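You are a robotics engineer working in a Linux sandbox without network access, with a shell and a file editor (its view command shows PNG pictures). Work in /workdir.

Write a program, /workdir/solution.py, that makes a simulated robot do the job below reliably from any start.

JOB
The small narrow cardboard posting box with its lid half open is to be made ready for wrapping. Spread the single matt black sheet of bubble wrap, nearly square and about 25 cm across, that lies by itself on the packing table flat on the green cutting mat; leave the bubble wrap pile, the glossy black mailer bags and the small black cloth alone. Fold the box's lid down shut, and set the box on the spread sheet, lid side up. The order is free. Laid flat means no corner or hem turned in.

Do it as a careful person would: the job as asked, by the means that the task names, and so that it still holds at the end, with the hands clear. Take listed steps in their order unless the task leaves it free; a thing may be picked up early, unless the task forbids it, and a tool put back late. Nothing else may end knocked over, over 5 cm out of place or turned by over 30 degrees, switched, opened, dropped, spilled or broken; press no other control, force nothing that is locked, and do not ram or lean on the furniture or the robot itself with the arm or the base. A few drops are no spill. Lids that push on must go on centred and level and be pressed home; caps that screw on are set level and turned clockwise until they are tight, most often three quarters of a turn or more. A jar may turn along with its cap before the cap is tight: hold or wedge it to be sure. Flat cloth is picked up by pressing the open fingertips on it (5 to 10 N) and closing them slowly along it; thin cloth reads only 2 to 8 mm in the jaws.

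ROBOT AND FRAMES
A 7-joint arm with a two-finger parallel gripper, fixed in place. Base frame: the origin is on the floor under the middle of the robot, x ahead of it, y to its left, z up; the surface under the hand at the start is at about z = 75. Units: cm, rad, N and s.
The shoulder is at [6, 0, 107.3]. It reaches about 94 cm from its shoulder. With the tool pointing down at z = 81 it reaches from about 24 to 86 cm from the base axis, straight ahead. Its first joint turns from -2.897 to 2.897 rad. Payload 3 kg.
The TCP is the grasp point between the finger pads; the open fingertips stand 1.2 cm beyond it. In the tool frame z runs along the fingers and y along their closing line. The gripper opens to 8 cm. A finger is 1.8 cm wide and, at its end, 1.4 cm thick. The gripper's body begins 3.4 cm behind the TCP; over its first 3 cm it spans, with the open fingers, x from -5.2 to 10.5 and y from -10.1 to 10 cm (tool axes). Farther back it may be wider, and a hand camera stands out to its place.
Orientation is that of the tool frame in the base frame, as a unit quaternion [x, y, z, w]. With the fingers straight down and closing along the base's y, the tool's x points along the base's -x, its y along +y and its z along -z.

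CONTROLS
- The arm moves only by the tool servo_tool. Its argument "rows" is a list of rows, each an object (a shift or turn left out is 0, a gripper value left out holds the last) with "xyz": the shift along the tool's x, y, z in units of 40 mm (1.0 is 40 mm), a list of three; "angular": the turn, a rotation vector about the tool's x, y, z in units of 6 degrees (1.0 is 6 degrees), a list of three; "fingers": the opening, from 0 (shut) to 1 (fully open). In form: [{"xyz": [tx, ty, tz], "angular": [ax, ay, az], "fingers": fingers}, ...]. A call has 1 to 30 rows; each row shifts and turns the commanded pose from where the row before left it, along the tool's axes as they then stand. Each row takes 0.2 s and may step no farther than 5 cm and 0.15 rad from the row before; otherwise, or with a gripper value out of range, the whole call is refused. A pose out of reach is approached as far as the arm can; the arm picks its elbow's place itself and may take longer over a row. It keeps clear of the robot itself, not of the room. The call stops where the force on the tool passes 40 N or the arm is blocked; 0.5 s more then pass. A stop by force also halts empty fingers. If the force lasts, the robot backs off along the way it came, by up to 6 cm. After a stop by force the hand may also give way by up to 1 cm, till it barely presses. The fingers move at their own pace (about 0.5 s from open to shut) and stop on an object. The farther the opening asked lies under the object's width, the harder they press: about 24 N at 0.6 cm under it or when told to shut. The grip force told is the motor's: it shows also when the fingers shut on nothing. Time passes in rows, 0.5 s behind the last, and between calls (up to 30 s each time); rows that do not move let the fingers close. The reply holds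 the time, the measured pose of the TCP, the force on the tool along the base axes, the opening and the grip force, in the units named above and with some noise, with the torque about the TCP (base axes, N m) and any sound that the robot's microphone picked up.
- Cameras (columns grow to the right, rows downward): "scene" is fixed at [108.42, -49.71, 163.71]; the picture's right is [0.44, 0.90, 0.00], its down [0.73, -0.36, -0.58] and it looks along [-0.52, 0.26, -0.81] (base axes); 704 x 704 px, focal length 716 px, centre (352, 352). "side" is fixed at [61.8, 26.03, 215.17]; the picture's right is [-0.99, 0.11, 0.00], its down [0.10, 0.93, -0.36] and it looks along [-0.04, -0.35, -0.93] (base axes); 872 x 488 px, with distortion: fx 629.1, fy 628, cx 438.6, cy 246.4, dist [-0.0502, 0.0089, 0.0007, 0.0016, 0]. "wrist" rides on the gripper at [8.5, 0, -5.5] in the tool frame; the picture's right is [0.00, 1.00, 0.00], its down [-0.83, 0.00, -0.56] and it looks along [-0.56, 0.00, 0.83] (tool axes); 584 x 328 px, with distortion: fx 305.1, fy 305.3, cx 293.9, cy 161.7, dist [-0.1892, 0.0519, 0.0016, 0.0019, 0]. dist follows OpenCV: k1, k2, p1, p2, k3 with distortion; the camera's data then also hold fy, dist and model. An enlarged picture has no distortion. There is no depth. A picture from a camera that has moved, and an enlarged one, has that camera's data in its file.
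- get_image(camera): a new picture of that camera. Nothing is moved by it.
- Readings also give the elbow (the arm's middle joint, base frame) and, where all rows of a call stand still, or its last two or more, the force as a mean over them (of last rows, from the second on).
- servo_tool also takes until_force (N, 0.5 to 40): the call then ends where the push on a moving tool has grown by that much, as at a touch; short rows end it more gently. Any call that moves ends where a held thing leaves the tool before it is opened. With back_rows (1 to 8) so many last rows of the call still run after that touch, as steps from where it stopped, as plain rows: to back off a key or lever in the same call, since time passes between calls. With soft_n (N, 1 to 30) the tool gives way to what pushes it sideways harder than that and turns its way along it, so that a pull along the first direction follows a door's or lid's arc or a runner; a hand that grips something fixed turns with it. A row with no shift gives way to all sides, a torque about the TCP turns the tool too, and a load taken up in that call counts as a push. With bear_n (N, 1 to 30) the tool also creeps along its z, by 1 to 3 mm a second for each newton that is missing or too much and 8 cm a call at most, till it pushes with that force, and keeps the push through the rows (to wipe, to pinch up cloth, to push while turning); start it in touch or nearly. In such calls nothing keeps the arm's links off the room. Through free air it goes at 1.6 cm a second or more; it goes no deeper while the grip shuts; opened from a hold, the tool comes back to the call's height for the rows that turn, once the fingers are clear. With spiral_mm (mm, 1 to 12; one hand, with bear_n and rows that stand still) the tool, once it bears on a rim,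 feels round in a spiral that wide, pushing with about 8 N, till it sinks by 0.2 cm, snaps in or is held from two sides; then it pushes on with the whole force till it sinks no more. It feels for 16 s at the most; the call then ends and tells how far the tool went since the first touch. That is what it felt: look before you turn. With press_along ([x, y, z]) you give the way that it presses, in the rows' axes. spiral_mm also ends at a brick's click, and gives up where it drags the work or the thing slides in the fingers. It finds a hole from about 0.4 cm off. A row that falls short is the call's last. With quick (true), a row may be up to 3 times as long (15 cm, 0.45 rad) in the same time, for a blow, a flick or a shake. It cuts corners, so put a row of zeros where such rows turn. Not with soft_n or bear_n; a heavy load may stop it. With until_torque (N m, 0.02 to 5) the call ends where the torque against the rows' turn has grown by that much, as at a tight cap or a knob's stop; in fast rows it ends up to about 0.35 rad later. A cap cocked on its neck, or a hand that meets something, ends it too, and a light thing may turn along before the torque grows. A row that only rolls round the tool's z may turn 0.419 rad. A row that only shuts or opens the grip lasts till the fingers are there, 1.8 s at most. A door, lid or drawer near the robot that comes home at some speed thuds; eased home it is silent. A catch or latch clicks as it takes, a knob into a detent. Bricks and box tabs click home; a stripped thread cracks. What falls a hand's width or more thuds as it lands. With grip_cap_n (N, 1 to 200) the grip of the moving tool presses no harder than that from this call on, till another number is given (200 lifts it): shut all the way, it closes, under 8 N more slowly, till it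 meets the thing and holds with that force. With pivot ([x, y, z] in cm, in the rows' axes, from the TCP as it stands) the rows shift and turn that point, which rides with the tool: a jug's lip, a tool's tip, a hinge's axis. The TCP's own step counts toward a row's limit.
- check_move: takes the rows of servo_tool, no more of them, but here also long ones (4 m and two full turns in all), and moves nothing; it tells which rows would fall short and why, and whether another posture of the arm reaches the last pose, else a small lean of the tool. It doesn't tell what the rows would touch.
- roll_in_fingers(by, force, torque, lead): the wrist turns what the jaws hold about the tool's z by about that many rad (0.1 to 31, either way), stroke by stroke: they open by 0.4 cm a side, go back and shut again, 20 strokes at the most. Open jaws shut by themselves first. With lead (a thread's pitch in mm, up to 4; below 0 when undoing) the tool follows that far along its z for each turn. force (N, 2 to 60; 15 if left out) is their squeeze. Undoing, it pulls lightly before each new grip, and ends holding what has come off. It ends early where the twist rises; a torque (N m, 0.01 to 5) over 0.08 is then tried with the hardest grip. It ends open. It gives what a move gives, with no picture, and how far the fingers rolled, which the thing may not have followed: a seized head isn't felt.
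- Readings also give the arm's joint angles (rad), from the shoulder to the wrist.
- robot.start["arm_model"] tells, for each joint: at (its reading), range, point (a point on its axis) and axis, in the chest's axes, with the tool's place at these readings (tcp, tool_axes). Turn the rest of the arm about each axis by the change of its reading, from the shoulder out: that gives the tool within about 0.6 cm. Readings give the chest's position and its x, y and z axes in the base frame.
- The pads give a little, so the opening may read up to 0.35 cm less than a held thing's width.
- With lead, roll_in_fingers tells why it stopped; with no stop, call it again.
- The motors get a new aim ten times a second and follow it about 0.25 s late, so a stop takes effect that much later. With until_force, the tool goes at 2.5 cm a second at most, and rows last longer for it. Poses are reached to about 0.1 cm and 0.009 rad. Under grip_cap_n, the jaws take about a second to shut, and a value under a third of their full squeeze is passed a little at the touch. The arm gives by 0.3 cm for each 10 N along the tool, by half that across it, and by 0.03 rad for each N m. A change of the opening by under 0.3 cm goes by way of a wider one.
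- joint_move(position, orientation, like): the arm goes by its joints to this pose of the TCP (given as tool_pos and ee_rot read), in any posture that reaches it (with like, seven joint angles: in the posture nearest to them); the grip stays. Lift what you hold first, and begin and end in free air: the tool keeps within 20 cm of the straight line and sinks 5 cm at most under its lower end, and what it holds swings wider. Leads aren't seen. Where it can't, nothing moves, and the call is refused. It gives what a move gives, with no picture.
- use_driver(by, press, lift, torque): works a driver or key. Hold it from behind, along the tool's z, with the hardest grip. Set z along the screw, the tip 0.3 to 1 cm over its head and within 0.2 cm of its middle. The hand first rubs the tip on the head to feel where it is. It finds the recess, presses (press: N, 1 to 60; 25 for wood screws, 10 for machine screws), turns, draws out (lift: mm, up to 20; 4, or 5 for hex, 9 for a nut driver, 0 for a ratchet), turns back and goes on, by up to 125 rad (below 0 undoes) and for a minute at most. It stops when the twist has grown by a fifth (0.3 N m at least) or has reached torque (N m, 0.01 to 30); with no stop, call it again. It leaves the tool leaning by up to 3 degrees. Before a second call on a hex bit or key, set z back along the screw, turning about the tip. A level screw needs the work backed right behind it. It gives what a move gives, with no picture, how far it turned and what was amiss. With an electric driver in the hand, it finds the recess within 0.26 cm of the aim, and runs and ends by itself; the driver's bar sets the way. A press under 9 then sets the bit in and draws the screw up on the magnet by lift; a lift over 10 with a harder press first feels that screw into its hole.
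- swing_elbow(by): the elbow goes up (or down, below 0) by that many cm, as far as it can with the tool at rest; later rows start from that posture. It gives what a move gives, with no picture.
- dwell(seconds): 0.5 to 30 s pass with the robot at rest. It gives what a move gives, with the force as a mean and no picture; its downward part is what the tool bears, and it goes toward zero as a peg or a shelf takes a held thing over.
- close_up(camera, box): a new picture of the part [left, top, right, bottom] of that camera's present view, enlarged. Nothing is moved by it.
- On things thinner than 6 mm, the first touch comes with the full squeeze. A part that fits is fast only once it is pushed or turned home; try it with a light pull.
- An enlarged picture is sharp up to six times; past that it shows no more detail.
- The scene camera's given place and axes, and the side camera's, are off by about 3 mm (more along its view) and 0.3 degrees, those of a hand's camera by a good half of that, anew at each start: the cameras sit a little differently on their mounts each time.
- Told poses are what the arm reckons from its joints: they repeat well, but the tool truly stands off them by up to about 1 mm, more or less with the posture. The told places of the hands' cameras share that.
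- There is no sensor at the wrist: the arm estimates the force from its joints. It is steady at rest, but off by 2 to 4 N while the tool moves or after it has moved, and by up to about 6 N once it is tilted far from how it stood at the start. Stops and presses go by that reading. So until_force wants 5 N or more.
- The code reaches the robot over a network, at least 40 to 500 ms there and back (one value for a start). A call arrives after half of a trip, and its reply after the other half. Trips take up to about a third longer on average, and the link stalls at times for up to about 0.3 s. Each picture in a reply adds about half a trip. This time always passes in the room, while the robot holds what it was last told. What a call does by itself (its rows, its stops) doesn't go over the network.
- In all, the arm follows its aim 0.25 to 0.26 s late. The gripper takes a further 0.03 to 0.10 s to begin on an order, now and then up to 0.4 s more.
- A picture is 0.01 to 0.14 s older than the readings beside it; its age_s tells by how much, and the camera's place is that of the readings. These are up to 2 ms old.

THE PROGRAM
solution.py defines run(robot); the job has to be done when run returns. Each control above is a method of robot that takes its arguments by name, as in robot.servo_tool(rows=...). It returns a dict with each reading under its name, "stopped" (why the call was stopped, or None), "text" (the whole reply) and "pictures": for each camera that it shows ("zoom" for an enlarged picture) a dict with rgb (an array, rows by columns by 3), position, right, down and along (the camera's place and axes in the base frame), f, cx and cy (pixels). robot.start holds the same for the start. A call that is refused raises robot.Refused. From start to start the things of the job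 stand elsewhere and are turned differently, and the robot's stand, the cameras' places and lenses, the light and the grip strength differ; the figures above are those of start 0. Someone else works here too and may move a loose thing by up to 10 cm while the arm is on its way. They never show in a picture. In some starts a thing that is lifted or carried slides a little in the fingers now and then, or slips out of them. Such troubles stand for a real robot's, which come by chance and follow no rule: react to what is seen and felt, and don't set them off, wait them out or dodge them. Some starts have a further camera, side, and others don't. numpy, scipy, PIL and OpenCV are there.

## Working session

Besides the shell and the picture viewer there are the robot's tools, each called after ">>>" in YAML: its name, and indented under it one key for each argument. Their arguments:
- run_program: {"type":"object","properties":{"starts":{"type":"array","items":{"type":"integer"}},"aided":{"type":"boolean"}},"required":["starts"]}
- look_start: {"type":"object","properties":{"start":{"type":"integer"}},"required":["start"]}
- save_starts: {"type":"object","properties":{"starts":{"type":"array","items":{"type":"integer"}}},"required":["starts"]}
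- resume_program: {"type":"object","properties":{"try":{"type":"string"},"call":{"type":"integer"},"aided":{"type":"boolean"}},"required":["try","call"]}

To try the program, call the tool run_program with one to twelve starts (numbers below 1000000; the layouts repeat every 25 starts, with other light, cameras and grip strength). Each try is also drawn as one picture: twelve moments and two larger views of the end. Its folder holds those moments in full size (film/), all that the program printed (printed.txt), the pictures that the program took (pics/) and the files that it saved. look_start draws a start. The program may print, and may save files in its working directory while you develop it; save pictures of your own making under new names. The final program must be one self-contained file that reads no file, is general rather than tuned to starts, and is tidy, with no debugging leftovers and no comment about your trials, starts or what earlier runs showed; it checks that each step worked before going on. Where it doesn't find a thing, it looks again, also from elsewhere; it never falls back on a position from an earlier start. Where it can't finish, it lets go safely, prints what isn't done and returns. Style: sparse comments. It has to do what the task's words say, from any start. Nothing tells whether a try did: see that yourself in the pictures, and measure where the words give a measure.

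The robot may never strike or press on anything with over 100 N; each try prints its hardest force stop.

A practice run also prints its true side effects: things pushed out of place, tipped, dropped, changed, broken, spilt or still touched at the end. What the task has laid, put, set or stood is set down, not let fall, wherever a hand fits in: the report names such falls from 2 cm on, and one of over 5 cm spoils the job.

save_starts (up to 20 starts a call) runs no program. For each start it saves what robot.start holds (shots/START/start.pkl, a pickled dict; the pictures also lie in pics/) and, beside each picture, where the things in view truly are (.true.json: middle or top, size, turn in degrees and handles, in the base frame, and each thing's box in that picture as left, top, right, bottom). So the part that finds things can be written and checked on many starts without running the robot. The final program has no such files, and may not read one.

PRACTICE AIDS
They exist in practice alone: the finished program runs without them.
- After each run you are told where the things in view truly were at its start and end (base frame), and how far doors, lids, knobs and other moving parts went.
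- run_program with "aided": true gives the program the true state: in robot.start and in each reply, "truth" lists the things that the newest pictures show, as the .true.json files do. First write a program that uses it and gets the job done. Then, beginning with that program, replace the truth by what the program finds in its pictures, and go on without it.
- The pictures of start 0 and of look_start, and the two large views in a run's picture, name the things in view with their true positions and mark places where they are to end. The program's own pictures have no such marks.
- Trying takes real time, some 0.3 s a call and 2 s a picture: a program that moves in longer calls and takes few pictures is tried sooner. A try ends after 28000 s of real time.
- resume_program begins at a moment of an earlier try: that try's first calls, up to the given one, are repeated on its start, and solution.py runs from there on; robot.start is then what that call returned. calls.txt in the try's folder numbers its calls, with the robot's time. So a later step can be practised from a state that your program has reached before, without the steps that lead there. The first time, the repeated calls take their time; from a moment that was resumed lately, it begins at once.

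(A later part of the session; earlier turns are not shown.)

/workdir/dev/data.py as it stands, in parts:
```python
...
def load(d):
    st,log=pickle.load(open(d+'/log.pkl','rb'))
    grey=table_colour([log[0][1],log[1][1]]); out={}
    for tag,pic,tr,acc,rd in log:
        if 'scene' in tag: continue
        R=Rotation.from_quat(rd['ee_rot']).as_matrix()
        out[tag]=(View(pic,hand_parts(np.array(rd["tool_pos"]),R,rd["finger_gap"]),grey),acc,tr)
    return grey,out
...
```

>>> run_program:
  starts: [18,3,5,7,9,12,15,17]
  aided: true

```text
start 18: the program ran to its end; ended at 174 s after 118 calls; force stops 0; side effects: none; picture: runs/017_start18/film.png
truly, at the start (base frame, cm): bubble wrap sheet middle [41.0, 11.0, 75.2], its own corners [[53.7, 22.0, 75.2], [28.7, 22.5, 75.2], [28.3, 0.0, 75.2], [53.3, -0.5, 75.2]], 100% lying open; cutting mat top [77.0, -22.0, 75.2], turned -180.0 degrees; posting box lid middle [66.3, -5.5, 80.7], turned to 45.6 degrees (shut 90.0, open 0.0); posting box middle [66.3, -6.4, 75.1], turned -94.0 degrees; lid ear middle [58.4, -5.9, 79.4], turned to 90.0 degrees (shut 0.0, open 90.0); corner tab middle [58.2, -4.4, 76.9], turned to 90.0 degrees (shut 0.0, open 90.0); box near end wall middle [57.9, -5.8, 76.6], turned to 90.0 degrees (shut 0.0, open 90.0); corner tab middle [58.0, -7.2, 76.9], turned to 90.0 degrees (shut 0.0, open 90.0); tuck flap middle [66.1, -8.4, 81.7], turned to 90.0 degrees (shut 0.0, open 105.0); box back wall middle [66.5, -3.5, 76.9], turned to 90.0 degrees (shut 0.0, open 90.0); box front wall middle [66.0, -9.4, 76.8], turned to 90.0 degrees (shut 0.0, open 90.0); clear plastic bag middle [48.5, -21.3, 75.8], its own corners [[50.9, -10.3, 75.9], [42.0, -12.3,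 76.2], [46.2, -32.7, 75.3], [55.2, -30.9, 75.9]], 100% lying open; clear plastic bag middle [48.7, -21.5, 75.5], its own corners [[49.2, -10.4, 75.4], [40.8, -13.8, 76.4], [48.2, -33.2, 75.3], [56.8, -30.0, 75.9]], 100% lying open; clear plastic bag middle [51.3, -21.1, 75.3], its own corners [[54.8, -10.5, 75.5], [45.7, -11.4, 75.1], [47.8, -32.3, 75.1], [57.0, -31.4, 75.5]], 100% lying open; clear plastic bag middle [48.2, -25.0, 76.1], its own corners [[47.5, -13.9, 76.1], [39.5, -18.2, 76.5], [49.1, -36.7, 76.1], [57.2, -32.5, 76.2]], 100% lying open; black mailer pile middle [35.5, -21.0, 75.8], turned 173.0 degrees
truly, at the end (base frame, cm): bubble wrap sheet middle [75.6, -21.8, 75.4], its own corners [[88.2, -10.7, 75.4], [63.3, -10.4, 75.4], [63.0, -32.9, 75.4], [88.0, -33.2, 75.4]], 100% lying open; cutting mat top [77.0, -22.0, 75.2], turned 180.0 degrees; posting box lid middle [75.7, -21.7, 79.3], turned to 90.0 degrees (shut 90.0, open 0.0); posting box middle [75.7, -21.8, 75.7], turned -91.0 degrees; tuck flap middle [75.6, -24.2, 78.0], turned to 104.6 degrees (shut 0.0, open 105.0); box back wall middle [75.7, -18.8, 77.6], turned to 90.0 degrees (shut 0.0, open 90.0); box front wall middle [75.6, -24.7, 77.4], turned to 90.0 degrees (shut 0.0, open 90.0); lid ear middle [67.7, -21.4, 77.7], turned to 90.0 degrees (shut 0.0, open 90.0); box near end wall middle [67.3, -21.7, 77.3], turned to 90.0 degrees (shut 0.0, open 90.0); cutting mat middle [73.5, -25.9, 75.1], turned 180.0 degrees; grey rectangular glasses middle [73.1, -36.8, 76.8], turned -180.0 degrees; right temple arm middle [73.7, -37.3, 76.3], turned to 87.6 degrees (shut 88.0, open 0.0); left temple arm middle [72.7, -37.3, 75.7], turned to 85.0 degrees (shut 85.0, open 0.0); right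 stock box flap middle [64.1, -46.7, 84.1], turned to -3.0 degrees (shut 90.0, open 0.0); third stock box flap middle [80.4, -47.1, 83.6], turned to 2.0 degrees (shut 90.0, open 0.0); narrow black sunglasses middle [73.1, -41.0, 76.8], turned -180.0 degrees
truly, parts that move: posting box lid turns from 90 (shut) to 0 (open) degrees: 45.6 at the start, 45.6 to 90 on the way, 90 at the end; lid ear turns from 0 (shut) to 90 (open) degrees: 90 at the start, 90 to 90 on the way, 90 at the end; corner tab turns from 0 (shut) to 90 (open) degrees: 90 at the start, 90 to 90 on the way, 90 at the end; box near end wall turns from 0 (shut) to 90 (open) degrees: 90 at the start, 90 to 90 on the way, 90 at the end; corner tab turns from 0 (shut) to 90 (open) degrees: 90 at the start, 90 to 90 on the way, 90 at the end; tuck flap turns from 0 (shut) to 105 (open) degrees: 90 at the start, 90 to 105 on the way, 104.6 at the end; box back wall turns from 0 (shut) to 90 (open) degrees: 90 at the start, 80.4 to 90 on the way, 90 at the end; box front wall turns from 0 (shut) to 90 (open) degrees: 90 at the start, -0 to 90 on the way, 90 at the end
target Patch(centre=array([ 75.85969979, -21.51342909]), yaw=np.float64(0.002450105661458979), size=array([25. , 22.5]))
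box [66.35 -6.17] [-94.2  44.7  90.2] [0.91, 0.88, 0.92]
track [-0.07  0.  ] -0.2 0.96
track [-0.06 -0.45] 0.5 0.86
press True 5.01
box [66.35 -6.83] [-94.1   3.6 106. ] [0.9, 0.89, 0.93]
sheet [41.19 11.4 ] -0.9 [25.07 22.5 ] [1. 1. 1. 1.]
box [66.35 -6.83] [-94.2   4.  106. ] [0.9, 0.88, 0.93]
park Patch(centre=array([69.,  6.]), yaw=np.float64(-0.1308996938995747), size=array([16.9,  6.2])) 0.8116614953756374
track [-0.17 -0.05] 0.6 0.95
set down [69.08  6.   76.97] 6.08
box [69.07  6.27] [-97.4   4.8 106. ] [0.95, 0.96, 0.95]
sheet [41.22 11.38] -0.9 [25.09 22.51] [1. 1. 1. 1.]
pinch [41.23 11.38 76.59] 1.21
carried [ 75.97 -21.38  92.95] 1.21
sheet [ 75.39 -22.64] -3.8 [24.85 22.01] [1. 1. 1. 1.]
sheet [ 75.77 -21.7 ] -0.4 [24.81 21.68] [1. 1. 1. 1.]
box [69.07  6.24] [-97.5   4.3 101.6] [0.96, 0.95, 0.95]
track [-0.22 -0.03] 0.1 0.96
set down [ 75.77 -21.76  77.49] 6.08
box [ 75.76 -21.54] [-90.6   5.5 105.6] [0.85, 0.84, 0.86]
box [ 75.74 -21.53] [-90.6   5.7  81. ] [0.93, 0.82, 0.81]
press True 5.04
box [ 75.77 -21.5 ] [ 89.3   5.7 106. ] [0.89, 0.84, 0.9]
sheet [ 75.81 -21.79] -0.5 [24.66 22.28] [1. 1. 1. 1.]

start 3: the program ran to its end; ended at 142 s after 95 calls; force stops 0; side effects: none; picture: runs/017_start3/film.png
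truly, at the start (base frame, cm): bubble wrap sheet middle [41.0, 11.0, 75.2], its own corners [[53.7, 22.0, 75.2], [28.7, 22.5, 75.2], [28.3, 0.0, 75.2], [53.3, -0.5, 75.2]], 100% lying open; cutting mat top [77.0, -22.0, 75.2], turned -180.0 degrees; posting box lid middle [64.7, 0.5, 80.7], turned to 45.6 degrees (shut 90.0, open 0.0); posting box middle [65.1, -0.4, 75.1], turned -67.0 degrees; lid ear middle [57.8, -3.6, 79.4], turned to 90.0 degrees (shut 0.0, open 90.0); corner tab middle [57.0, -2.3, 76.9], turned to 90.0 degrees (shut 0.0, open 90.0); corner tab middle [58.1, -4.9, 76.9], turned to 90.0 degrees (shut 0.0, open 90.0); box near end wall middle [57.4, -3.7, 76.6], turned to 90.0 degrees (shut 0.0, open 90.0); tuck flap middle [65.9, -2.2, 81.7], turned to 90.0 degrees (shut 0.0, open 105.0); clear plastic bag middle [48.5, -21.3, 75.8], its own corners [[50.9, -10.3, 75.9], [42.0, -12.3, 76.2], [46.2, -32.7, 75.3], [55.2, -30.9, 75.9]], 100% lying open; clear plastic bag middle [48.7, -21.5, 75.5], its own corners [[49.2, -10.4, 75.4], [40.8, -13.8, 76.4], [48.2, -33.2, 75.3], [56.8, -30.0, 75.9]], 100% lying open; clear plastic bag middle [51.3, -21.1, 75.3], its own corners [[54.8, -10.5, 75.5], [45.7, -11.4, 75.1], [47.8, -32.3, 75.1], [57.0, -31.4, 75.5]], 100% lying open; clear plastic bag middle [48.2, -25.0, 76.1], its own corners [[47.5, -13.9, 76.1], [39.5, -18.2, 76.5], [49.1, -36.7, 76.1], [57.2, -32.5, 76.2]], 100% lying open; black mailer pile middle [35.5, -21.0, 75.8], turned 173.0 degrees; black mailer bag middle [29.7, -21.0, 77.0], its own corners [[39.4, -6.8, 77.0], [25.2, -4.4, 77.1], [19.8, -35.9, 77.0], [34.1, -38.4, 77.1]], 100% lying open; black mailer bag middle [29.7, -20.6, 76.7], its own corners [[38.8, -6.0, 76.7],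 [24.4, -4.3, 76.7], [20.6, -36.0, 76.7], [35.0, -37.8, 76.8]], 100% lying open
truly, at the end (base frame, cm): bubble wrap sheet middle [75.7, -22.0, 75.4], its own corners [[88.3, -10.8, 75.4], [63.3, -10.7, 75.4], [63.1, -33.2, 75.4], [88.1, -33.3, 75.4]], 100% lying open; cutting mat top [77.0, -22.0, 75.2], turned 180.0 degrees; posting box lid middle [75.8, -22.2, 79.3], turned to 90.0 degrees (shut 90.0, open 0.0); tuck flap middle [75.8, -24.6, 78.0], turned to 105.0 degrees (shut 0.0, open 105.0); box back wall middle [75.8, -19.3, 77.6], turned to 90.0 degrees (shut 0.0, open 90.0); box front wall middle [75.8, -25.2, 77.4], turned to 90.0 degrees (shut 0.0, open 90.0); box near end wall middle [67.4, -22.2, 77.2], turned to 90.0 degrees (shut 0.0, open 90.0); box far end wall middle [84.2, -22.3, 77.3], turned to 90.0 degrees (shut 0.0, open 90.0); cutting mat middle [73.5, -25.9, 75.1], turned 180.0 degrees; grey rectangular glasses middle [73.1, -36.8, 76.8], turned -180.0 degrees; right temple arm middle [73.7, -37.3, 76.3], turned to 87.7 degrees (shut 88.0, open 0.0); left temple arm middle [72.7, -37.3, 75.7], turned to 85.0 degrees (shut 85.0, open 0.0); third stock box flap middle [80.4, -47.1, 83.6], turned to 2.0 degrees (shut 90.0, open 0.0); right stock box flap middle [64.1, -46.7, 84.1], turned to -3.0 degrees (shut 90.0, open 0.0); narrow black sunglasses middle [73.1, -41.0, 76.8], turned -180.0 degrees; second stock box flap middle [82.5, -48.0, 83.4], turned to 0.0 degrees (shut 90.0, open 0.0)
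truly, parts that move: posting box lid turns from 90 (shut) to 0 (open) degrees: 45.6 at the start, 45.6 to 90 on the way, 90 at the end; lid ear turns from 0 (shut) to 90 (open) degrees: 90 at the start, 90 to 90 on the way, 90 at the end; corner tab turns from 0 (shut) to 90 (open) degrees: 90 at the start, 90 to 90 on the way, 90 at the end; corner tab turns from 0 (shut) to 90 (open) degrees: 90 at the start, 90 to 90 on the way, 90 at the end; box near end wall turns from 0 (shut) to 90 (open) degrees: 90 at the start, 90 to 90 on the way, 90 at the end; tuck flap turns from 0 (shut) to 105 (open) degrees: 90 at the start, 90 to 105 on the way, 105 at the end; box back wall turns from 0 (shut) to 90 (open) degrees: 90 at the start, 76.7 to 90 on the way, 90 at the end; lid ear turns from 0 (shut) to 90 (open) degrees: 90 at the start, 90 to 90 on the way, 90 at the end
target Patch(centre=array([ 75.96317112, -22.13955629]), yaw=np.float64(-0.005109192358569992), size=array([25. , 22.5]))
box [65.3  -0.35] [-67.2  45.1  90.3] [0.96, 0.9, 0.93]
track [-0.1  -0.08] -0.2 0.93
track [ 0.16 -0.61] -0.2 0.79
press True 5.05
box [65.67 -1.04] [-69.5   3.2 106. ] [0.96, 0.94, 0.94]
sheet [41.27 10.93] -1.2 [25.16 22.7 ] [1. 1. 1. 1.]
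pinch [41.29 10.89 76.67] 0.56
carried [ 76.   -22.13  93.14] 0.56
sheet [ 76.06 -23.08] -1.4 [24.74 22.19] [1. 1. 1. 1.]
sheet [ 76.05 -22.2 ] -0.4 [24.83 21.88] [1. 1. 1. 1.]
box [65.69 -1.06] [-69.5   3.  106. ] [0.97, 0.94, 0.94]
track [-0.29 -0.13] 0.1 0.95
set down [ 76.02 -22.23  77.13] 6.12
box [ 76.07 -22.26] [-90.5   1.6  97.2] [0.95, 0.88, 0.93]
box [ 76.06 -22.28] [-90.5   2.  106. ] [0.91, 0.89, 0.9]
press True 5.05
box [ 76.07 -22.33] [-90.5   2.2 106. ] [0.91, 0.89, 0.93]
sheet [ 75.95 -22.23] -0.5 [24.63 22.11] [1. 1. 1. 1.]

start 5: the program ran to its end; ended at 141 s after 87 calls; force stops 0; side effects: none; picture: runs/017_start5/film.png
truly, at the start (base frame, cm): bubble wrap sheet middle [41.0, 11.0, 75.2], its own corners [[53.7, 22.0, 75.2], [28.7, 22.5, 75.2], [28.3, 0.0, 75.2], [53.3, -0.5, 75.2]], 100% lying open; cutting mat top [77.0, -22.0, 75.2], turned -180.0 degrees; posting box lid middle [76.0, 2.2, 80.7], turned to 45.6 degrees (shut 90.0, open 0.0); posting box middle [76.2, 1.3, 75.1], turned -78.0 degrees; lid ear middle [68.4, -0.5, 79.4], turned to 90.0 degrees (shut 0.0, open 90.0); corner tab middle [67.9, 0.9, 76.9], turned to 90.0 degrees (shut 0.0, open 90.0); box near end wall middle [68.0, -0.5, 76.6], turned to 90.0 degrees (shut 0.0, open 90.0); corner tab middle [68.5, -1.8, 76.9], turned to 90.0 degrees (shut 0.0, open 90.0); tuck flap middle [76.6, -0.7, 81.7], turned to 90.0 degrees (shut 0.0, open 105.0); box back wall middle [75.6, 4.2, 76.9], turned to 90.0 degrees (shut 0.0, open 90.0); clear plastic bag middle [48.5, -21.3, 75.8], its own corners [[50.9, -10.3, 75.9], [42.0, -12.3, 76.2], [46.2, -32.7, 75.3], [55.2, -30.9, 75.9]], 100% lying open
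truly, at the end (base frame, cm): bubble wrap sheet middle [75.8, -22.3, 75.6], its own corners [[88.2, -11.0, 75.9], [63.4, -11.0, 75.5], [63.3, -33.4, 75.4], [88.2, -33.5, 75.4]], 100% lying open; cutting mat top [77.0, -22.0, 75.2], turned 180.0 degrees; posting box lid middle [76.1, -22.5, 79.4], turned to 90.0 degrees (shut 90.0, open 0.0); posting box middle [76.1, -22.5, 75.8], turned -90.0 degrees; tuck flap middle [76.1, -24.9, 78.1], turned to 104.9 degrees (shut 0.0, open 105.0); box back wall middle [76.1, -19.6, 77.6], turned to 90.0 degrees (shut 0.0, open 90.0); box front wall middle [76.1, -25.5, 77.4], turned to 90.0 degrees (shut 0.0, open 90.0); box near end wall middle [67.7, -22.5, 77.3], turned to 90.0 degrees (shut 0.0, open 90.0); corner tab middle [84.2, -21.2, 77.5], turned to 90.0 degrees (shut 0.0, open 90.0); corner tab middle [84.2, -24.0, 77.5], turned to 90.0 degrees (shut 0.0, open 90.0); box far end wall middle [84.5, -22.6, 77.2], turned to 90.0 degrees (shut 0.0, open 90.0); cutting mat middle [73.5, -25.9, 75.1], turned 180.0 degrees; grey rectangular glasses middle [73.1, -36.8, 76.8], turned -180.0 degrees; right temple arm middle [73.7, -37.3, 76.3], turned to 87.7 degrees (shut 88.0, open 0.0); left temple arm middle [72.7, -37.3, 75.7], turned to 85.0 degrees (shut 85.0, open 0.0); right stock box flap middle [64.1, -46.7, 84.1], turned to -3.0 degrees (shut 90.0, open 0.0)
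truly, parts that move: posting box lid turns from 90 (shut) to 0 (open) degrees: 45.6 at the start, 45.6 to 90 on the way, 90 at the end; lid ear turns from 0 (shut) to 90 (open) degrees: 90 at the start, 90 to 90 on the way, 90 at the end; corner tab turns from 0 (shut) to 90 (open) degrees: 90 at the start, 90 to 90 on the way, 90 at the end; box near end wall turns from 0 (shut) to 90 (open) degrees: 90 at the start, 3 to 90 on the way, 90 at the end; corner tab turns from 0 (shut) to 90 (open) degrees: 90 at the start, 90 to 90 on the way, 90 at the end; tuck flap turns from 0 (shut) to 105 (open) degrees: 90 at the start, 90 to 105 on the way, 104.9 at the end; box back wall turns from 0 (shut) to 90 (open) degrees: 90 at the start, 74.3 to 90 on the way, 90 at the end; lid ear turns from 0 (shut) to 90 (open) degrees: 90 at the start, 90 to 90 on the way, 90 at the end
target Patch(centre=array([ 75.89677827, -21.83036518]), yaw=np.float64(0.0011588152937311857), size=array([25. , 22.5]))
box [75.97  1.45] [-78.   48.   83.2] [0.94, 0.88, 0.93]
track [0.1  0.09] -0.5 0.93
track [ 0.08 -0.22] 0.1 0.72
press True 5.0
box [76.07  1.16] [103.6  13.4  87.9] [0.93, 0.93, 0.94]
sheet [41.03 11.08] -1.3 [25.54 22.94] [1. 1. 1. 1.]
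pinch [41.12 11.12 76.64] 0.66
carried [ 75.79 -21.97  93.23] 0.66
sheet [ 75.76 -22.24] -0.3 [25.45 22.53] [1. 1. 1. 1.]
box [76.01  1.12] [103.7  14.6  88.1] [0.94, 0.92, 0.94]
track [-0.6  -0.12] -0.1 0.9
set down [ 75.77 -22.25  77.11] 6.12
box [ 75.93 -22.43] [89.9 14.1 87.8] [0.85, 0.77, 0.88]
box [ 75.92 -22.37] [ 89.9  14.1 106. ] [0.82, 0.81, 0.91]
press True 5.01
box [ 76.   -22.35] [-90.3  12.8  85.5] [0.86, 0.77, 0.89]
sheet [ 75.75 -22.34] -0.0 [25.35 22.86] [1. 1. 1. 1.]

start 7: the program ran to its end; ended at 187 s after 95 calls; force stops 0; side effects: none; picture: runs/017_start7/film.png
truly, at the start (base frame, cm): bubble wrap sheet middle [41.0, 11.0, 75.2], its own corners [[53.7, 22.0, 75.2], [28.7, 22.5, 75.2], [28.3, 0.0, 75.2], [53.3, -0.5, 75.2]], 100% lying open; cutting mat top [77.0, -22.0, 75.2], turned -180.0 degrees; posting box lid middle [62.8, 1.3, 80.7], turned to 45.6 degrees (shut 90.0, open 0.0); posting box middle [63.2, 0.4, 75.1], turned -66.0 degrees; bubble wrap pile middle [26.2, -50.7, 75.1], turned 180.0 degrees; black mailer bag middle [29.7, -21.0, 77.0], its own corners [[39.4, -6.8, 77.0], [25.2, -4.4, 77.1], [19.8, -35.9, 77.0], [34.1, -38.4, 77.1]], 100% lying open; black mailer bag middle [29.7, -20.6, 76.7], its own corners [[38.8, -6.0, 76.7], [24.4, -4.3, 76.7], [20.6, -36.0, 76.7], [35.0, -37.8, 76.8]], 100% lying open; black mailer pile middle [35.5, -21.0, 75.8], turned 173.0 degrees; clear plastic bag middle [48.2, -25.0, 76.1], its own corners [[47.5, -13.9, 76.1], [39.5, -18.2, 76.5], [49.1, -36.7, 76.1], [57.2, -32.5, 76.2]], 100% lying open; pink square glasses middle [55.8, -41.5, 76.8], turned -180.0 degrees; brown rectangular glasses middle [55.8, -36.8, 76.8], turned -180.0 degrees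; smoky oval glasses middle [55.7, -46.4, 76.7], turned -180.0 degrees; left temple arm middle [55.4, -37.3, 75.7], turned to 85.0 degrees (shut 85.0, open 0.0); left temple arm middle [55.4, -42.3, 75.6], turned to 85.0 degrees (shut 85.0, open 0.0); right temple arm middle [56.4, -37.3, 76.3], turned to 87.7 degrees (shut 88.0, open 0.0); clear plastic bag middle [48.5, -21.3, 75.8], its own corners [[50.9, -10.3, 75.9], [42.0, -12.3, 76.2], [46.2, -32.7, 75.3], [55.2, -30.9, 75.9]], 100% lying open
truly, at the end (base frame, cm): bubble wrap sheet middle [75.7, -21.8, 75.4], its own corners [[88.3, -10.7, 75.4], [63.3, -10.4, 75.4], [63.0, -32.9, 75.4], [88.0, -33.2, 75.4]], 100% lying open; cutting mat top [77.0, -22.0, 75.2], turned -180.0 degrees; posting box lid middle [75.8, -21.9, 79.4], turned to 90.0 degrees (shut 90.0, open 0.0); posting box middle [75.8, -21.9, 75.8], turned -90.0 degrees; tuck flap middle [75.7, -24.3, 78.0], turned to 104.9 degrees (shut 0.0, open 105.0); box back wall middle [75.8, -19.0, 77.6], turned to 90.0 degrees (shut 0.0, open 90.0); lid ear middle [67.8, -21.6, 77.7], turned to 90.0 degrees (shut 0.0, open 90.0); box front wall middle [75.7, -24.9, 77.4], turned to 90.0 degrees (shut 0.0, open 90.0); box near end wall middle [67.4, -21.9, 77.3], turned to 90.0 degrees (shut 0.0, open 90.0); cutting mat middle [73.5, -25.9, 75.1], turned -180.0 degrees; grey rectangular glasses middle [73.1, -36.8, 76.8], turned -180.0 degrees; right temple arm middle [73.7, -37.3, 76.3], turned to 87.7 degrees (shut 88.0, open 0.0); left temple arm middle [72.7, -37.3, 75.7], turned to 85.0 degrees (shut 85.0, open 0.0); right stock box flap middle [64.1, -46.7, 84.1], turned to -3.0 degrees (shut 90.0, open 0.0); third stock box flap middle [80.4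, -47.1, 83.6], turned to 2.0 degrees (shut 90.0, open 0.0); narrow black sunglasses middle [73.1, -41.0, 76.8], turned -180.0 degrees
truly, parts that move: posting box lid turns from 90 (shut) to 0 (open) degrees: 45.6 at the start, 45.6 to 90 on the way, 90 at the end; left temple arm turns from 85 (shut) to 0 (open) degrees: 85 at the start, 85 to 85 on the way, 85 at the end; left temple arm turns from 85 (shut) to 0 (open) degrees: 85 at the start, 85 to 85 on the way, 85 at the end; right temple arm turns from 88 (shut) to 0 (open) degrees: 87.7 at the start, 87.7 to 87.7 on the way, 87.7 at the end; lid ear turns from 0 (shut) to 90 (open) degrees: 90 at the start, 90 to 90 on the way, 90 at the end; corner tab turns from 0 (shut) to 90 (open) degrees: 90 at the start, 90 to 90 on the way, 90 at the end; box near end wall turns from 0 (shut) to 90 (open) degrees: 90 at the start, 90 to 90 on the way, 90 at the end; tuck flap turns from 0 (shut) to 105 (open) degrees: 90 at the start, 90 to 105 on the way, 104.9 at the end
target Patch(centre=array([ 75.78015273, -21.84645462]), yaw=np.float64(0.001466304589844869), size=array([25. , 22.5]))
box [63.19  0.56] [-65.9  45.2  89.9] [0.96, 0.9, 0.94]
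track [-0.05 -0.04] -0.4 0.96
track [ 0.18 -0.3 ] 0.2 0.83
press True 5.07
box [63.39  0.08] [114.8   2.6 102.9] [0.96, 0.93, 0.95]
sheet [41.03 11.  ] -1.0 [25.11 22.65] [1. 1. 1. 1.]
pinch [41.11 11.04 76.64] 0.65
carried [ 75.94 -21.75  92.9 ] 0.43
sheet [ 75.86 -22.31] -2.6 [24.89 21.93] [1. 1. 1. 1.]
sheet [ 75.8  -21.89] -0.4 [24.86 21.81] [1. 1. 1. 1.]
box [63.35  0.08] [114.8   3.  103.2] [0.95, 0.92, 0.95]
track [-0.13 -0.13] 0.1 0.95
set down [ 75.86 -21.93  77.14] 6.13
box [ 75.86 -21.79] [-90.3   2.6 106. ] [0.87, 0.79, 0.79]
box [ 75.85 -21.8 ] [-90.3   2.9 101.8] [0.79, 0.82, 0.74]
press True 5.12
box [ 75.87 -21.86] [-90.3   2.3 106. ] [0.86, 0.8, 0.83]
sheet [ 75.7  -21.83] -0.4 [24.59 22.04] [1. 1. 1. 1.]

start 9: the program ran to its end; ended at 132 s after 87 calls; force stops 0; side effects: none; picture: runs/017_start9/film.png
truly, at the start (base frame, cm): bubble wrap sheet middle [41.0, 11.0, 75.2], its own corners [[53.7, 22.0, 75.2], [28.7, 22.5, 75.2], [28.3, 0.0, 75.2], [53.3, -0.5, 75.2]], 100% lying open; cutting mat top [77.0, -22.0, 75.2], turned 180.0 degrees; posting box lid middle [63.8, -1.0, 80.7], turned to 45.6 degrees (shut 90.0, open 0.0); posting box middle [63.4, -1.8, 75.1], turned -114.0 degrees; lid ear middle [56.1, 1.3, 79.4], turned to 90.0 degrees (shut 0.0, open 90.0); corner tab middle [56.5, 2.7, 76.9], turned to 90.0 degrees (shut 0.0, open 90.0); box near end wall middle [55.7, 1.5, 76.6], turned to 90.0 degrees (shut 0.0, open 90.0); corner tab middle [55.4, 0.2, 76.9], turned to 90.0 degrees (shut 0.0, open 90.0); tuck flap middle [62.6, -3.6, 81.7], turned to 90.0 degrees (shut 0.0, open 105.0); box back wall middle [64.6, 0.9, 76.9], turned to 90.0 degrees (shut 0.0, open 90.0)
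truly, at the end (base frame, cm): bubble wrap sheet middle [75.8, -22.3, 75.5], its own corners [[88.7, -11.6, 75.4], [63.9, -10.5, 75.4], [62.9, -33.0, 75.4], [87.8, -34.0, 75.4]], 100% lying open; cutting mat top [77.0, -22.0, 75.2], turned 180.0 degrees; posting box lid middle [75.8, -22.4, 79.4], turned to 90.0 degrees (shut 90.0, open 0.0); tuck flap middle [75.7, -24.9, 78.1], turned to 104.9 degrees (shut 0.0, open 105.0); box back wall middle [75.9, -19.6, 77.6], turned to 90.0 degrees (shut 0.0, open 90.0); box front wall middle [75.7, -25.5, 77.5], turned to 90.0 degrees (shut 0.0, open 90.0); box near end wall middle [67.4, -22.3, 77.2], turned to 90.0 degrees (shut 0.0, open 90.0); box far end wall middle [84.2, -22.8, 77.4], turned to 90.0 degrees (shut 0.0, open 90.0); cutting mat middle [73.5, -25.9, 75.1], turned 180.0 degrees; grey rectangular glasses middle [73.1, -36.8, 76.8], turned -180.0 degrees; right temple arm middle [73.7, -37.3, 76.3], turned to 87.7 degrees (shut 88.0, open 0.0); left temple arm middle [72.7, -37.3, 75.7], turned to 85.0 degrees (shut 85.0, open 0.0); third stock box flap middle [80.3, -47.1, 83.6], turned to 2.0 degrees (shut 90.0, open 0.0); right stock box flap middle [64.0, -46.7, 84.1], turned to -3.0 degrees (shut 90.0, open 0.0); narrow black sunglasses middle [73.1, -41.0, 76.8], turned -180.0 degrees; second stock box flap middle [82.5, -48.0, 83.4], turned to 0.0 degrees (shut 90.0, open 0.0)
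truly, parts that move: posting box lid turns from 90 (shut) to 0 (open) degrees: 45.6 at the start, 45.6 to 90 on the way, 90 at the end; lid ear turns from 0 (shut) to 90 (open) degrees: 90 at the start, 90 to 90 on the way, 90 at the end; corner tab turns from 0 (shut) to 90 (open) degrees: 90 at the start, 90 to 90 on the way, 90 at the end; box near end wall turns from 0 (shut) to 90 (open) degrees: 90 at the start, 90 to 90 on the way, 90 at the end; corner tab turns from 0 (shut) to 90 (open) degrees: 90 at the start, 90 to 90 on the way, 90 at the end; tuck flap turns from 0 (shut) to 105 (open) degrees: 90 at the start, 90 to 105 on the way, 104.9 at the end; box back wall turns from 0 (shut) to 90 (open) degrees: 90 at the start, 74.4 to 90 on the way, 90 at the end; box front wall turns from 0 (shut) to 90 (open) degrees: 90 at the start, 90 to 90 on the way, 90 at the end
target Patch(centre=array([ 75.73079224, -21.98996587]), yaw=np.float64(-0.004101341408036863), size=array([25. , 22.5]))
box [63.61 -1.86] [-113.5   44.4   92. ] [0.91, 0.9, 0.92]
track [-0.05  0.03] -0.0 0.95
track [-0.26 -0.39] -0.7 0.71
press True 5.01
box [63.41 -2.29] [ 66.4   3.2 106. ] [0.95, 0.93, 0.91]
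sheet [41.22 10.92] -1.1 [25.1  22.58] [1. 1. 1. 1.]
pinch [41.23 10.94 76.58] 0.62
carried [ 75.74 -21.88  92.88] 0.6
sheet [ 75.96 -22.44] -1.6 [24.84 21.3 ] [0.99 1.   1.   0.99]
box [63.38 -2.32] [-113.6    2.3   99.6] [0.94, 0.92, 0.94]
track [-0.17 -0.02] -0.3 0.93
set down [ 75.99 -22.48  77.56] 6.09
box [ 75.99 -22.5 ] [88.1  4.  94.8] [0.9, 0.83, 0.89]
box [ 75.98 -22.56] [-92.    3.7 106. ] [0.91, 0.79, 0.88]
press True 5.03
box [ 76.05 -22.57] [-92.    4.1 100.8] [0.89, 0.82, 0.92]
sheet [ 75.99 -22.45] -2.2 [24.64 22.33] [1. 1. 1. 1.]

start 12: the program ran to its end; ended at 151 s after 95 calls; force stops 0; side effects: none; picture: runs/017_start12/film.png
truly, at the start (base frame, cm): bubble wrap sheet middle [41.0, 11.0, 75.2], its own corners [[53.7, 22.0, 75.2], [28.7, 22.5, 75.2], [28.3, 0.0, 75.2], [53.3, -0.5, 75.2]], 100% lying open; cutting mat top [77.0, -22.0, 75.2], turned -180.0 degrees; posting box lid middle [75.9, -3.2, 80.7], turned to 45.6 degrees (shut 90.0, open 0.0); posting box middle [75.7, -4.1, 75.1], turned -100.0 degrees; lid ear middle [67.9, -2.8, 79.4], turned to 90.0 degrees (shut 0.0, open 90.0); corner tab middle [67.9, -1.3, 76.9], turned to 90.0 degrees (shut 0.0, open 90.0); box near end wall middle [67.5, -2.7, 76.6], turned to 90.0 degrees (shut 0.0, open 90.0); corner tab middle [67.5, -4.1, 76.9], turned to 90.0 degrees (shut 0.0, open 90.0); black mailer bag middle [29.7, -20.6, 76.7], its own corners [[38.8, -6.0, 76.7], [24.4, -4.3, 76.7], [20.6, -36.0, 76.7], [35.0, -37.8, 76.8]], 100% lying open; black mailer bag middle [29.7, -21.0, 77.0], its own corners [[39.4, -6.8, 77.0], [25.2, -4.4, 77.1], [19.8, -35.9, 77.0], [34.1, -38.4, 77.1]], 100% lying open; clear plastic bag middle [48.5, -21.3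, 75.8], its own corners [[50.9, -10.3, 75.9], [42.0, -12.3, 76.2], [46.2, -32.7, 75.3], [55.2, -30.9, 75.9]], 100% lying open; black mailer pile middle [35.5, -21.0, 75.8], turned 173.0 degrees; clear plastic bag middle [48.7, -21.5, 75.5], its own corners [[49.2, -10.4, 75.4], [40.8, -13.8, 76.4], [48.2, -33.2, 75.3], [56.8, -30.0, 75.9]], 100% lying open; clear plastic bag middle [51.3, -21.1, 75.3], its own corners [[54.8, -10.5, 75.5], [45.7, -11.4, 75.1], [47.8, -32.3, 75.1], [57.0, -31.4, 75.5]], 100% lying open; tuck flap middle [75.4, -6.0, 81.7], turned to 90.0 degrees (shut 0.0, open 105.0)
truly, at the end (base frame, cm): bubble wrap sheet middle [75.9, -21.8, 75.5], its own corners [[88.3, -10.5, 75.4], [63.4, -10.6, 75.4], [63.4, -33.0, 75.4], [88.4, -33.0, 75.4]], 100% lying open; cutting mat top [77.0, -22.0, 75.2], turned 180.0 degrees; posting box lid middle [76.1, -21.8, 79.4], turned to 90.0 degrees (shut 90.0, open 0.0); posting box middle [76.1, -21.8, 75.8], turned -90.0 degrees; tuck flap middle [76.1, -24.2, 78.1], turned to 104.9 degrees (shut 0.0, open 105.0); box back wall middle [76.1, -18.9, 77.6], turned to 90.0 degrees (shut 0.0, open 90.0); lid ear middle [68.1, -21.5, 77.7], turned to 90.0 degrees (shut 0.0, open 90.0); box front wall middle [76.0, -24.8, 77.4], turned to 90.0 degrees (shut 0.0, open 90.0); box near end wall middle [67.7, -21.8, 77.3], turned to 90.0 degrees (shut 0.0, open 90.0); box far end wall middle [84.5, -21.9, 77.2], turned to 90.0 degrees (shut 0.0, open 90.0); cutting mat middle [73.5, -25.9, 75.1], turned 180.0 degrees; grey rectangular glasses middle [73.1, -36.8, 76.8], turned -180.0 degrees; right temple arm middle [73.7, -37.3, 76.3], turned to 87.7 degrees (shut 88.0, open 0.0); left temple arm middle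 [72.7, -37.3, 75.7], turned to 85.0 degrees (shut 85.0, open 0.0); right stock box flap middle [64.1, -46.7, 84.1], turned to -3.0 degrees (shut 90.0, open 0.0); third stock box flap middle [80.4, -47.1, 83.6], turned to 2.0 degrees (shut 90.0, open 0.0)
truly, parts that move: posting box lid turns from 90 (shut) to 0 (open) degrees: 45.6 at the start, 45.6 to 90 on the way, 90 at the end; lid ear turns from 0 (shut) to 90 (open) degrees: 90 at the start, 90 to 90 on the way, 90 at the end; corner tab turns from 0 (shut) to 90 (open) degrees: 90 at the start, 90 to 90 on the way, 90 at the end; box near end wall turns from 0 (shut) to 90 (open) degrees: 90 at the start, 90 to 90 on the way, 90 at the end; corner tab turns from 0 (shut) to 90 (open) degrees: 90 at the start, 90 to 90 on the way, 90 at the end; tuck flap turns from 0 (shut) to 105 (open) degrees: 90 at the start, 90 to 105 on the way, 104.9 at the end; lid ear turns from 0 (shut) to 90 (open) degrees: 90 at the start, 90 to 90 on the way, 90 at the end; box front wall turns from 0 (shut) to 90 (open) degrees: 90 at the start, 90 to 90 on the way, 90 at the end
target Patch(centre=array([ 75.89625736, -21.98671506]), yaw=np.float64(-0.003499026465605848), size=array([25. , 22.5]))
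box [75.73 -3.79] [-99.8  47.7  85.1] [0.94, 0.88, 0.9]
track [ 0.28 -0.01] -0.5 0.86
track [-0.03  0.05] 0.3 0.71
press True 5.04
box [75.71 -3.91] [ 80.   10.9 101.6] [0.92, 0.92, 0.9]
sheet [41.1  11.24] -1.2 [25.42 22.83] [1. 1. 1. 1.]
pinch [41.22 11.25 76.64] 0.64
carried [ 75.72 -22.02  93.01] 0.62
sheet [ 75.56 -22.12] -5.9 [25.14 21.87] [1. 1. 1. 1.]
sheet [ 75.89 -21.82] -0.2 [25.08 21.77] [1. 1. 1. 1.]
box [75.71 -3.9 ] [ 80.   10.4 106. ] [0.92, 0.92, 0.91]
track [-0.09  0.07] -0.1 0.87
set down [ 75.87 -21.79  77.62] 6.1
box [ 75.95 -21.61] [89.7 11.2 85.8] [0.9, 0.86, 0.89]
box [ 75.92 -21.63] [89.8 12.4 86.9] [0.88, 0.88, 0.92]
press True 5.08
box [ 76.04 -21.68] [89.7 10.9 85.7] [0.92, 0.86, 0.87]
sheet [ 76.02 -21.85] -0.2 [24.96 22.5 ] [1. 1. 1. 1.]

start 15: the program ran to its end; ended at 174 s after 95 calls; force stops 0; side effects: none; picture: runs/017_start15/film.png
truly, at the start (base frame, cm): bubble wrap sheet middle [41.0, 6.0, 75.2], its own corners [[53.7, 17.0, 75.2], [28.7, 17.5, 75.2], [28.3, -5.0, 75.2], [53.3, -5.5, 75.2]], 100% lying open; cutting mat top [77.0, -27.0, 75.2], turned -180.0 degrees; posting box lid middle [66.4, -8.0, 80.7], turned to 45.6 degrees (shut 90.0, open 0.0); posting box middle [66.1, -8.9, 75.1], turned -107.0 degrees; tuck flap middle [65.5, -10.8, 81.7], turned to 90.0 degrees (shut 0.0, open 105.0); lid ear middle [58.5, -6.6, 79.4], turned to 90.0 degrees (shut 0.0, open 90.0); corner tab middle [57.9, -7.8, 76.9], turned to 90.0 degrees (shut 0.0, open 90.0); box near end wall middle [58.1, -6.4, 76.6], turned to 90.0 degrees (shut 0.0, open 90.0); corner tab middle [58.7, -5.1, 76.9], turned to 90.0 degrees (shut 0.0, open 90.0); box front wall middle [65.2, -11.7, 76.8], turned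 to 90.0 degrees (shut 0.0, open 90.0); box back wall middle [67.0, -6.1, 76.9], turned to 90.0 degrees (shut 0.0, open 90.0); clear plastic bag middle [48.5, -26.3, 75.8], its own corners [[50.9, -15.3, 75.9], [42.0, -17.3, 76.2], [46.2, -37.7, 75.3], [55.2, -35.9, 75.9]], 100% lying open; clear plastic bag middle [51.3, -26.1, 75.3], its own corners [[54.8, -15.5, 75.5], [45.7, -16.4, 75.1], [47.8, -37.3, 75.1], [57.0, -36.4, 75.5]], 100% lying open; clear plastic bag middle [48.7, -26.5, 75.5], its own corners [[49.2, -15.4, 75.4], [40.8, -18.8, 76.4], [48.2, -38.2, 75.3], [56.8, -35.0, 75.9]], 100% lying open; clear plastic bag middle [48.2, -30.0, 76.1], its own corners [[47.5, -18.9, 76.1], [39.5, -23.2, 76.5], [49.1, -41.7, 76.1], [57.2, -37.5, 76.2]], 100% lying open; black mailer pile middle [35.5, -26.0, 75.8], turned 173.0 degrees
truly, at the end (base frame, cm): bubble wrap sheet middle [75.9, -26.8, 75.6], its own corners [[88.4, -15.6, 75.4], [63.5, -15.6, 75.4], [63.4, -38.0, 75.9], [88.3, -38.1, 75.4]], 100% lying open; cutting mat top [77.0, -27.0, 75.2], turned 180.0 degrees; posting box lid middle [76.0, -26.8, 79.3], turned to 90.0 degrees (shut 90.0, open 0.0); posting box middle [75.9, -26.9, 75.7], turned -90.0 degrees; tuck flap middle [75.9, -29.2, 78.1], turned to 104.9 degrees (shut 0.0, open 105.0); box back wall middle [75.9, -23.9, 77.6], turned to 90.0 degrees (shut 0.0, open 90.0); box front wall middle [75.9, -29.8, 77.5], turned to 90.0 degrees (shut 0.0, open 90.0); box near end wall middle [67.5, -26.9, 77.3], turned to 90.0 degrees (shut 0.0, open 90.0); cutting mat middle [73.5, -30.9, 75.1], turned 180.0 degrees; grey rectangular glasses middle [73.1, -41.8, 76.8], turned -180.0 degrees; right temple arm middle [73.7, -42.3, 76.3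], turned to 87.7 degrees (shut 88.0, open 0.0); left temple arm middle [72.7, -42.3, 75.7], turned to 85.0 degrees (shut 85.0, open 0.0); narrow black sunglasses middle [73.1, -46.0, 76.8], turned -180.0 degrees; right stock box flap middle [64.1, -51.7, 84.1], turned to -3.0 degrees (shut 90.0, open 0.0); third stock box flap middle [80.4, -52.1, 83.6], turned to 2.0 degrees (shut 90.0, open 0.0); right temple arm middle [73.7, -46.5, 76.3], turned to 87.7 degrees (shut 88.0, open 0.0)
truly, parts that move: posting box lid turns from 90 (shut) to 0 (open) degrees: 45.6 at the start, 45.6 to 90 on the way, 90 at the end; tuck flap turns from 0 (shut) to 105 (open) degrees: 90 at the start, 90 to 105 on the way, 104.9 at the end; lid ear turns from 0 (shut) to 90 (open) degrees: 90 at the start, 90 to 90 on the way, 90 at the end; corner tab turns from 0 (shut) to 90 (open) degrees: 90 at the start, 90 to 90 on the way, 90 at the end; box near end wall turns from 0 (shut) to 90 (open) degrees: 90 at the start, 90 to 90 on the way, 90 at the end; corner tab turns from 0 (shut) to 90 (open) degrees: 90 at the start, 90 to 90 on the way, 90 at the end; box front wall turns from 0 (shut) to 90 (open) degrees: 90 at the start, 90 to 90 on the way, 90 at the end; box back wall turns from 0 (shut) to 90 (open) degrees: 90 at the start, 80.1 to 90 on the way, 90 at the end
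target Patch(centre=array([ 75.94291107, -26.95400008]), yaw=np.float64(-5.6655810531047734e-05), size=array([25. , 22.5]))
box [66.2  -8.84] [-107.2   44.8   91.2] [0.93, 0.87, 0.92]
track [-0.13  0.06] -0.5 0.93
track [-0.28 -0.6 ] 0.0 0.88
press True 5.01
box [65.94 -9.57] [ 72.1   3.3 106. ] [0.93, 0.88, 0.92]
sheet [41.07  6.02] -1.1 [25.09 22.58] [1. 1. 1. 1.]
pinch [41.14  6.06 76.61] 0.5
carried [ 75.87 -26.97  93.07] 0.5
sheet [ 75.41 -26.84] 6.9 [24.44 21.67] [1. 1. 1. 1.]
sheet [ 75.84 -27.02] -0.1 [24.5  21.53] [1. 1. 1. 1.]
box [65.94 -9.63] [-108.     3.3  106. ] [0.93, 0.89, 0.93]
track [-0.27  0.06] 0.1 0.92
set down [ 75.93 -26.98  77.44] 6.1
box [ 76.05 -26.83] [-90.    3.5 102.3] [0.89, 0.81, 0.9]
box [ 76.03 -26.81] [-90.1   5.2 106. ] [0.88, 0.79, 0.91]
press True 5.03
box [ 76.02 -26.8 ] [-90.2   2.4 106. ] [0.82, 0.82, 0.93]
sheet [ 75.95 -27.08] 0.1 [24.55 22.28] [1. 1. 1. 1.]

start 17: the program ran to its end; ended at 164 s after 95 calls; force stops 0; side effects: none; picture: runs/017_start17/film.png
truly, at the start (base frame, cm): bubble wrap sheet middle [41.0, 11.0, 75.2], its own corners [[53.7, 22.0, 75.2], [28.7, 22.5, 75.2], [28.3, 0.0, 75.2], [53.3, -0.5, 75.2]], 100% lying open; cutting mat top [77.0, -22.0, 75.2], turned -180.0 degrees; posting box lid middle [61.3, -3.3, 80.7], turned to 45.6 degrees (shut 90.0, open 0.0); posting box middle [61.4, -4.2, 75.1], turned -87.0 degrees; black mailer bag middle [29.7, -21.0, 77.0], its own corners [[39.4, -6.8, 77.0], [25.2, -4.4, 77.1], [19.8, -35.9, 77.0], [34.1, -38.4, 77.1]], 100% lying open; black mailer bag middle [29.7, -20.6, 76.7], its own corners [[38.8, -6.0, 76.7], [24.4, -4.3, 76.7], [20.6, -36.0, 76.7], [35.0, -37.8, 76.8]], 100% lying open; black mailer pile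 middle [35.5, -21.0, 75.8], turned 173.0 degrees; clear plastic bag middle [48.2, -25.0, 76.1], its own corners [[47.5, -13.9, 76.1], [39.5, -18.2, 76.5], [49.1, -36.7, 76.1], [57.2, -32.5, 76.2]], 100% lying open; bubble wrap pile middle [26.2, -50.7, 75.1], turned 180.0 degrees; clear plastic bag middle [48.5, -21.3, 75.8], its own corners [[50.9, -10.3, 75.9], [42.0, -12.3, 76.2], [46.2, -32.7, 75.3], [55.2, -30.9, 75.9]], 100% lying open; clear plastic bag middle [48.7, -21.5, 75.5], its own corners [[49.2, -10.4, 75.4], [40.8, -13.8, 76.4], [48.2, -33.2, 75.3], [56.8, -30.0, 75.9]], 100% lying open; brown rectangular glasses middle [55.8, -36.8, 76.8], turned -180.0 degrees; pink square glasses middle [55.8, -41.5, 76.8], turned -180.0 degrees; left temple arm middle [55.4, -37.3, 75.7], turned to 85.0 degrees (shut 85.0, open 0.0); right temple arm middle [56.4, -37.3, 76.3], turned to 87.7 degrees (shut 88.0, open 0.0); clear plastic bag middle [51.3, -21.1, 75.3], its own corners [[54.8, -10.5, 75.5], [45.7, -11.4, 75.1], [47.8, -32.3, 75.1], [57.0, -31.4, 75.5]], 100% lying open
truly, at the end (base frame, cm): bubble wrap sheet middle [75.9, -21.5, 75.7], its own corners [[88.3, -10.4, 76.1], [63.6, -10.2, 75.8], [63.4, -32.6, 75.8], [88.3, -32.8, 75.4]], 100% lying open; cutting mat top [77.0, -22.0, 75.2], turned -180.0 degrees; posting box lid middle [75.7, -21.7, 79.4], turned to 90.0 degrees (shut 90.0, open 0.0); posting box middle [75.8, -21.8, 75.8], turned -90.0 degrees; tuck flap middle [75.7, -24.2, 78.1], turned to 104.9 degrees (shut 0.0, open 105.0); box back wall middle [75.8, -18.9, 77.6], turned to 90.0 degrees (shut 0.0, open 90.0); box front wall middle [75.7, -24.8, 77.5], turned to 90.0 degrees (shut 0.0, open 90.0); box near end wall middle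 [67.3, -21.8, 77.3], turned to 90.0 degrees (shut 0.0, open 90.0); cutting mat middle [73.5, -25.9, 75.1], turned -180.0 degrees; grey rectangular glasses middle [73.1, -36.8, 76.8], turned -180.0 degrees; right temple arm middle [73.7, -37.3, 76.3], turned to 87.7 degrees (shut 88.0, open 0.0); left temple arm middle [72.7, -37.3, 75.7], turned to 85.0 degrees (shut 85.0, open 0.0); right stock box flap middle [64.1, -46.7, 84.1], turned to -3.0 degrees (shut 90.0, open 0.0); third stock box flap middle [80.4, -47.1, 83.6], turned to 2.0 degrees (shut 90.0, open 0.0); narrow black sunglasses middle [73.1, -41.0, 76.8], turned -180.0 degrees; right temple arm middle [73.7, -41.5, 76.3], turned to 87.7 degrees (shut 88.0, open 0.0)
truly, parts that move: posting box lid turns from 90 (shut) to 0 (open) degrees: 45.6 at the start, 45.6 to 90 on the way, 90 at the end; left temple arm turns from 85 (shut) to 0 (open) degrees: 85 at the start, 85 to 85 on the way, 85 at the end; right temple arm turns from 88 (shut) to 0 (open) degrees: 87.7 at the start, 87.7 to 87.7 on the way, 87.7 at the end; lid ear turns from 0 (shut) to 90 (open) degrees: 90 at the start, 90 to 90 on the way, 90 at the end; corner tab turns from 0 (shut) to 90 (open) degrees: 90 at the start, 90 to 90 on the way, 90 at the end; box near end wall turns from 0 (shut) to 90 (open) degrees: 90 at the start, 90 to 90 on the way, 90 at the end; corner tab turns from 0 (shut) to 90 (open) degrees: 90 at the start, 90 to 90 on the way, 90 at the end; tuck flap turns from 0 (shut) to 105 (open) degrees: 90 at the start, 90 to 105 on the way, 104.9 at the end
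target Patch(centre=array([ 75.56677973, -21.57711849]), yaw=np.float64(0.007341989727961629), size=array([25. , 22.5]))
box [61.29 -4.18] [-86.9  42.9  94.7] [0.93, 0.87, 0.86]
track [-0.36  0.05] -1.5 0.92
track [-0.06 -0.3 ] 0.0 0.73
press True 4.93
box [61.35 -4.65] [91.8  0.  93. ] [0.91, 0.88, 0.85]
sheet [40.8  11.04] -0.6 [24.98 22.47] [1. 1. 1. 1.]
pinch [40.8  11.05 76.55] 0.63
carried [ 75.46 -21.64  93.16] 0.63
sheet [ 75.38 -21.54] -5.3 [24.52 20.99] [1.   1.   0.97 0.99]
sheet [ 75.69 -21.58] 0.1 [24.54 20.97] [1.   1.   0.99 1.  ]
box [61.36 -4.64] [ 91.7   0.  106. ] [0.9, 0.88, 0.85]
track [-0.46  0.06] -1.3 0.92
set down [ 75.66 -21.62  77.44] 6.11
box [ 75.71 -21.66] [ 90.1   0.  106. ] [0.78, 0.78, 0.83]
box [ 75.69 -21.7 ] [-89.9   0.  106. ] [0.8, 0.8, 0.87]
press True 4.92
box [ 75.67 -21.71] [90.2  0.  97. ] [0.83, 0.79, 0.82]
sheet [ 75.69 -21.45] 0.4 [24.43 22.16] [1. 1. 1. 1.]
```

```bash
cd /workdir
cat > dev/walls.py <<'EOF'
import pickle,sys,numpy as np
for d in sys.argv[1:]:
    _,log=pickle.load(open(d+'/log.pkl','rb')); odd=set(); tops=[]
    for tag,pic,tr,acc,rd in log:
        c=np.array(acc['posting box lid']['centre'])
        for t in tr or []:
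            if 'wall' in t['name'] and 'now' in t and t['now']<60: odd.add((t['name'],t['now'],tuple(t['centre']),round(float(np.linalg.norm(np.array(t['centre'])-c)))))
        if tag=='find_sheet': tops.append(acc['bubble wrap sheet']['top_z'])
    tr=[l for l in open(d+'/trace.txt')]
    gaps=[l.split('] ')[2].split()[0] for l in tr if ' squeeze ' in l]
    after=[l[l.index('{'):l.index('}')+1] for l in tr if 'PIC fold_flap' in l and '{' in l][-1]
    print(d[-7:],'tops',tops,'gaps',gaps,after,odd)
EOF
python dev/walls.py runs/017_start*; ls runs/017_start17/pics | tail -2
```

```text
start12 tops [75.2, 78.1, 78.2, 75.9] gaps ['6.12', '6.12'] {'posting lid': 67.8, 'tuck flap': 105.0, 'back wall': 75.2} set()
start15 tops [75.2, 78.8, 78.8, 76.6] gaps ['6.03', '6.03'] {'posting lid': 60.2, 'tuck flap': 105.0, 'back wall': 83.2} set()
start17 tops [75.2, 78.8, 78.8, 77.5] gaps ['5.92', '6.11'] {'posting lid': 66.9, 'tuck flap': 105.0, 'back wall': 75.4} set()
start18 tops [75.2, 75.2, 77.7, 77.7, 76.0] gaps ['6.04', '6.04'] {'posting lid': 60.6, 'tuck flap': 105.0, 'back wall': 81.7} {('box front wall', 0.0, (100.4, -23.7, 80.4), 25), ('box front wall', -0.0, (100.6, -23.8, 80.6), 44)}
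_start3 tops [75.2, 77.0, 77.1, 75.5] gaps ['6.3', '5.92'] {'posting lid': 64.7, 'tuck flap': 105.0, 'back wall': 78.6} set()
_start5 tops [75.2, 77.7, 76.9] gaps ['5.94', '6.16'] {'posting lid': 67.2, 'tuck flap': 105.0, 'back wall': 74.3} {('box near end wall', 3.0, (106.6, -14.6, 80.6), 34), ('box near end wall', 3.0, (106.6, -14.6, 80.6), 35)}
_start7 tops [75.2, 76.7, 76.8, 75.6] gaps ['6.1', '6.1'] {'posting lid': 59.5, 'tuck flap': 105.0, 'back wall': 79.7} set()
_start9 tops [75.2, 78.6, 76.4] gaps ['5.92', '6.12'] {'posting lid': 67.5, 'tuck flap': 105.0, 'back wall': 74.4} set()
118_wrist.json
118_wrist.png
```

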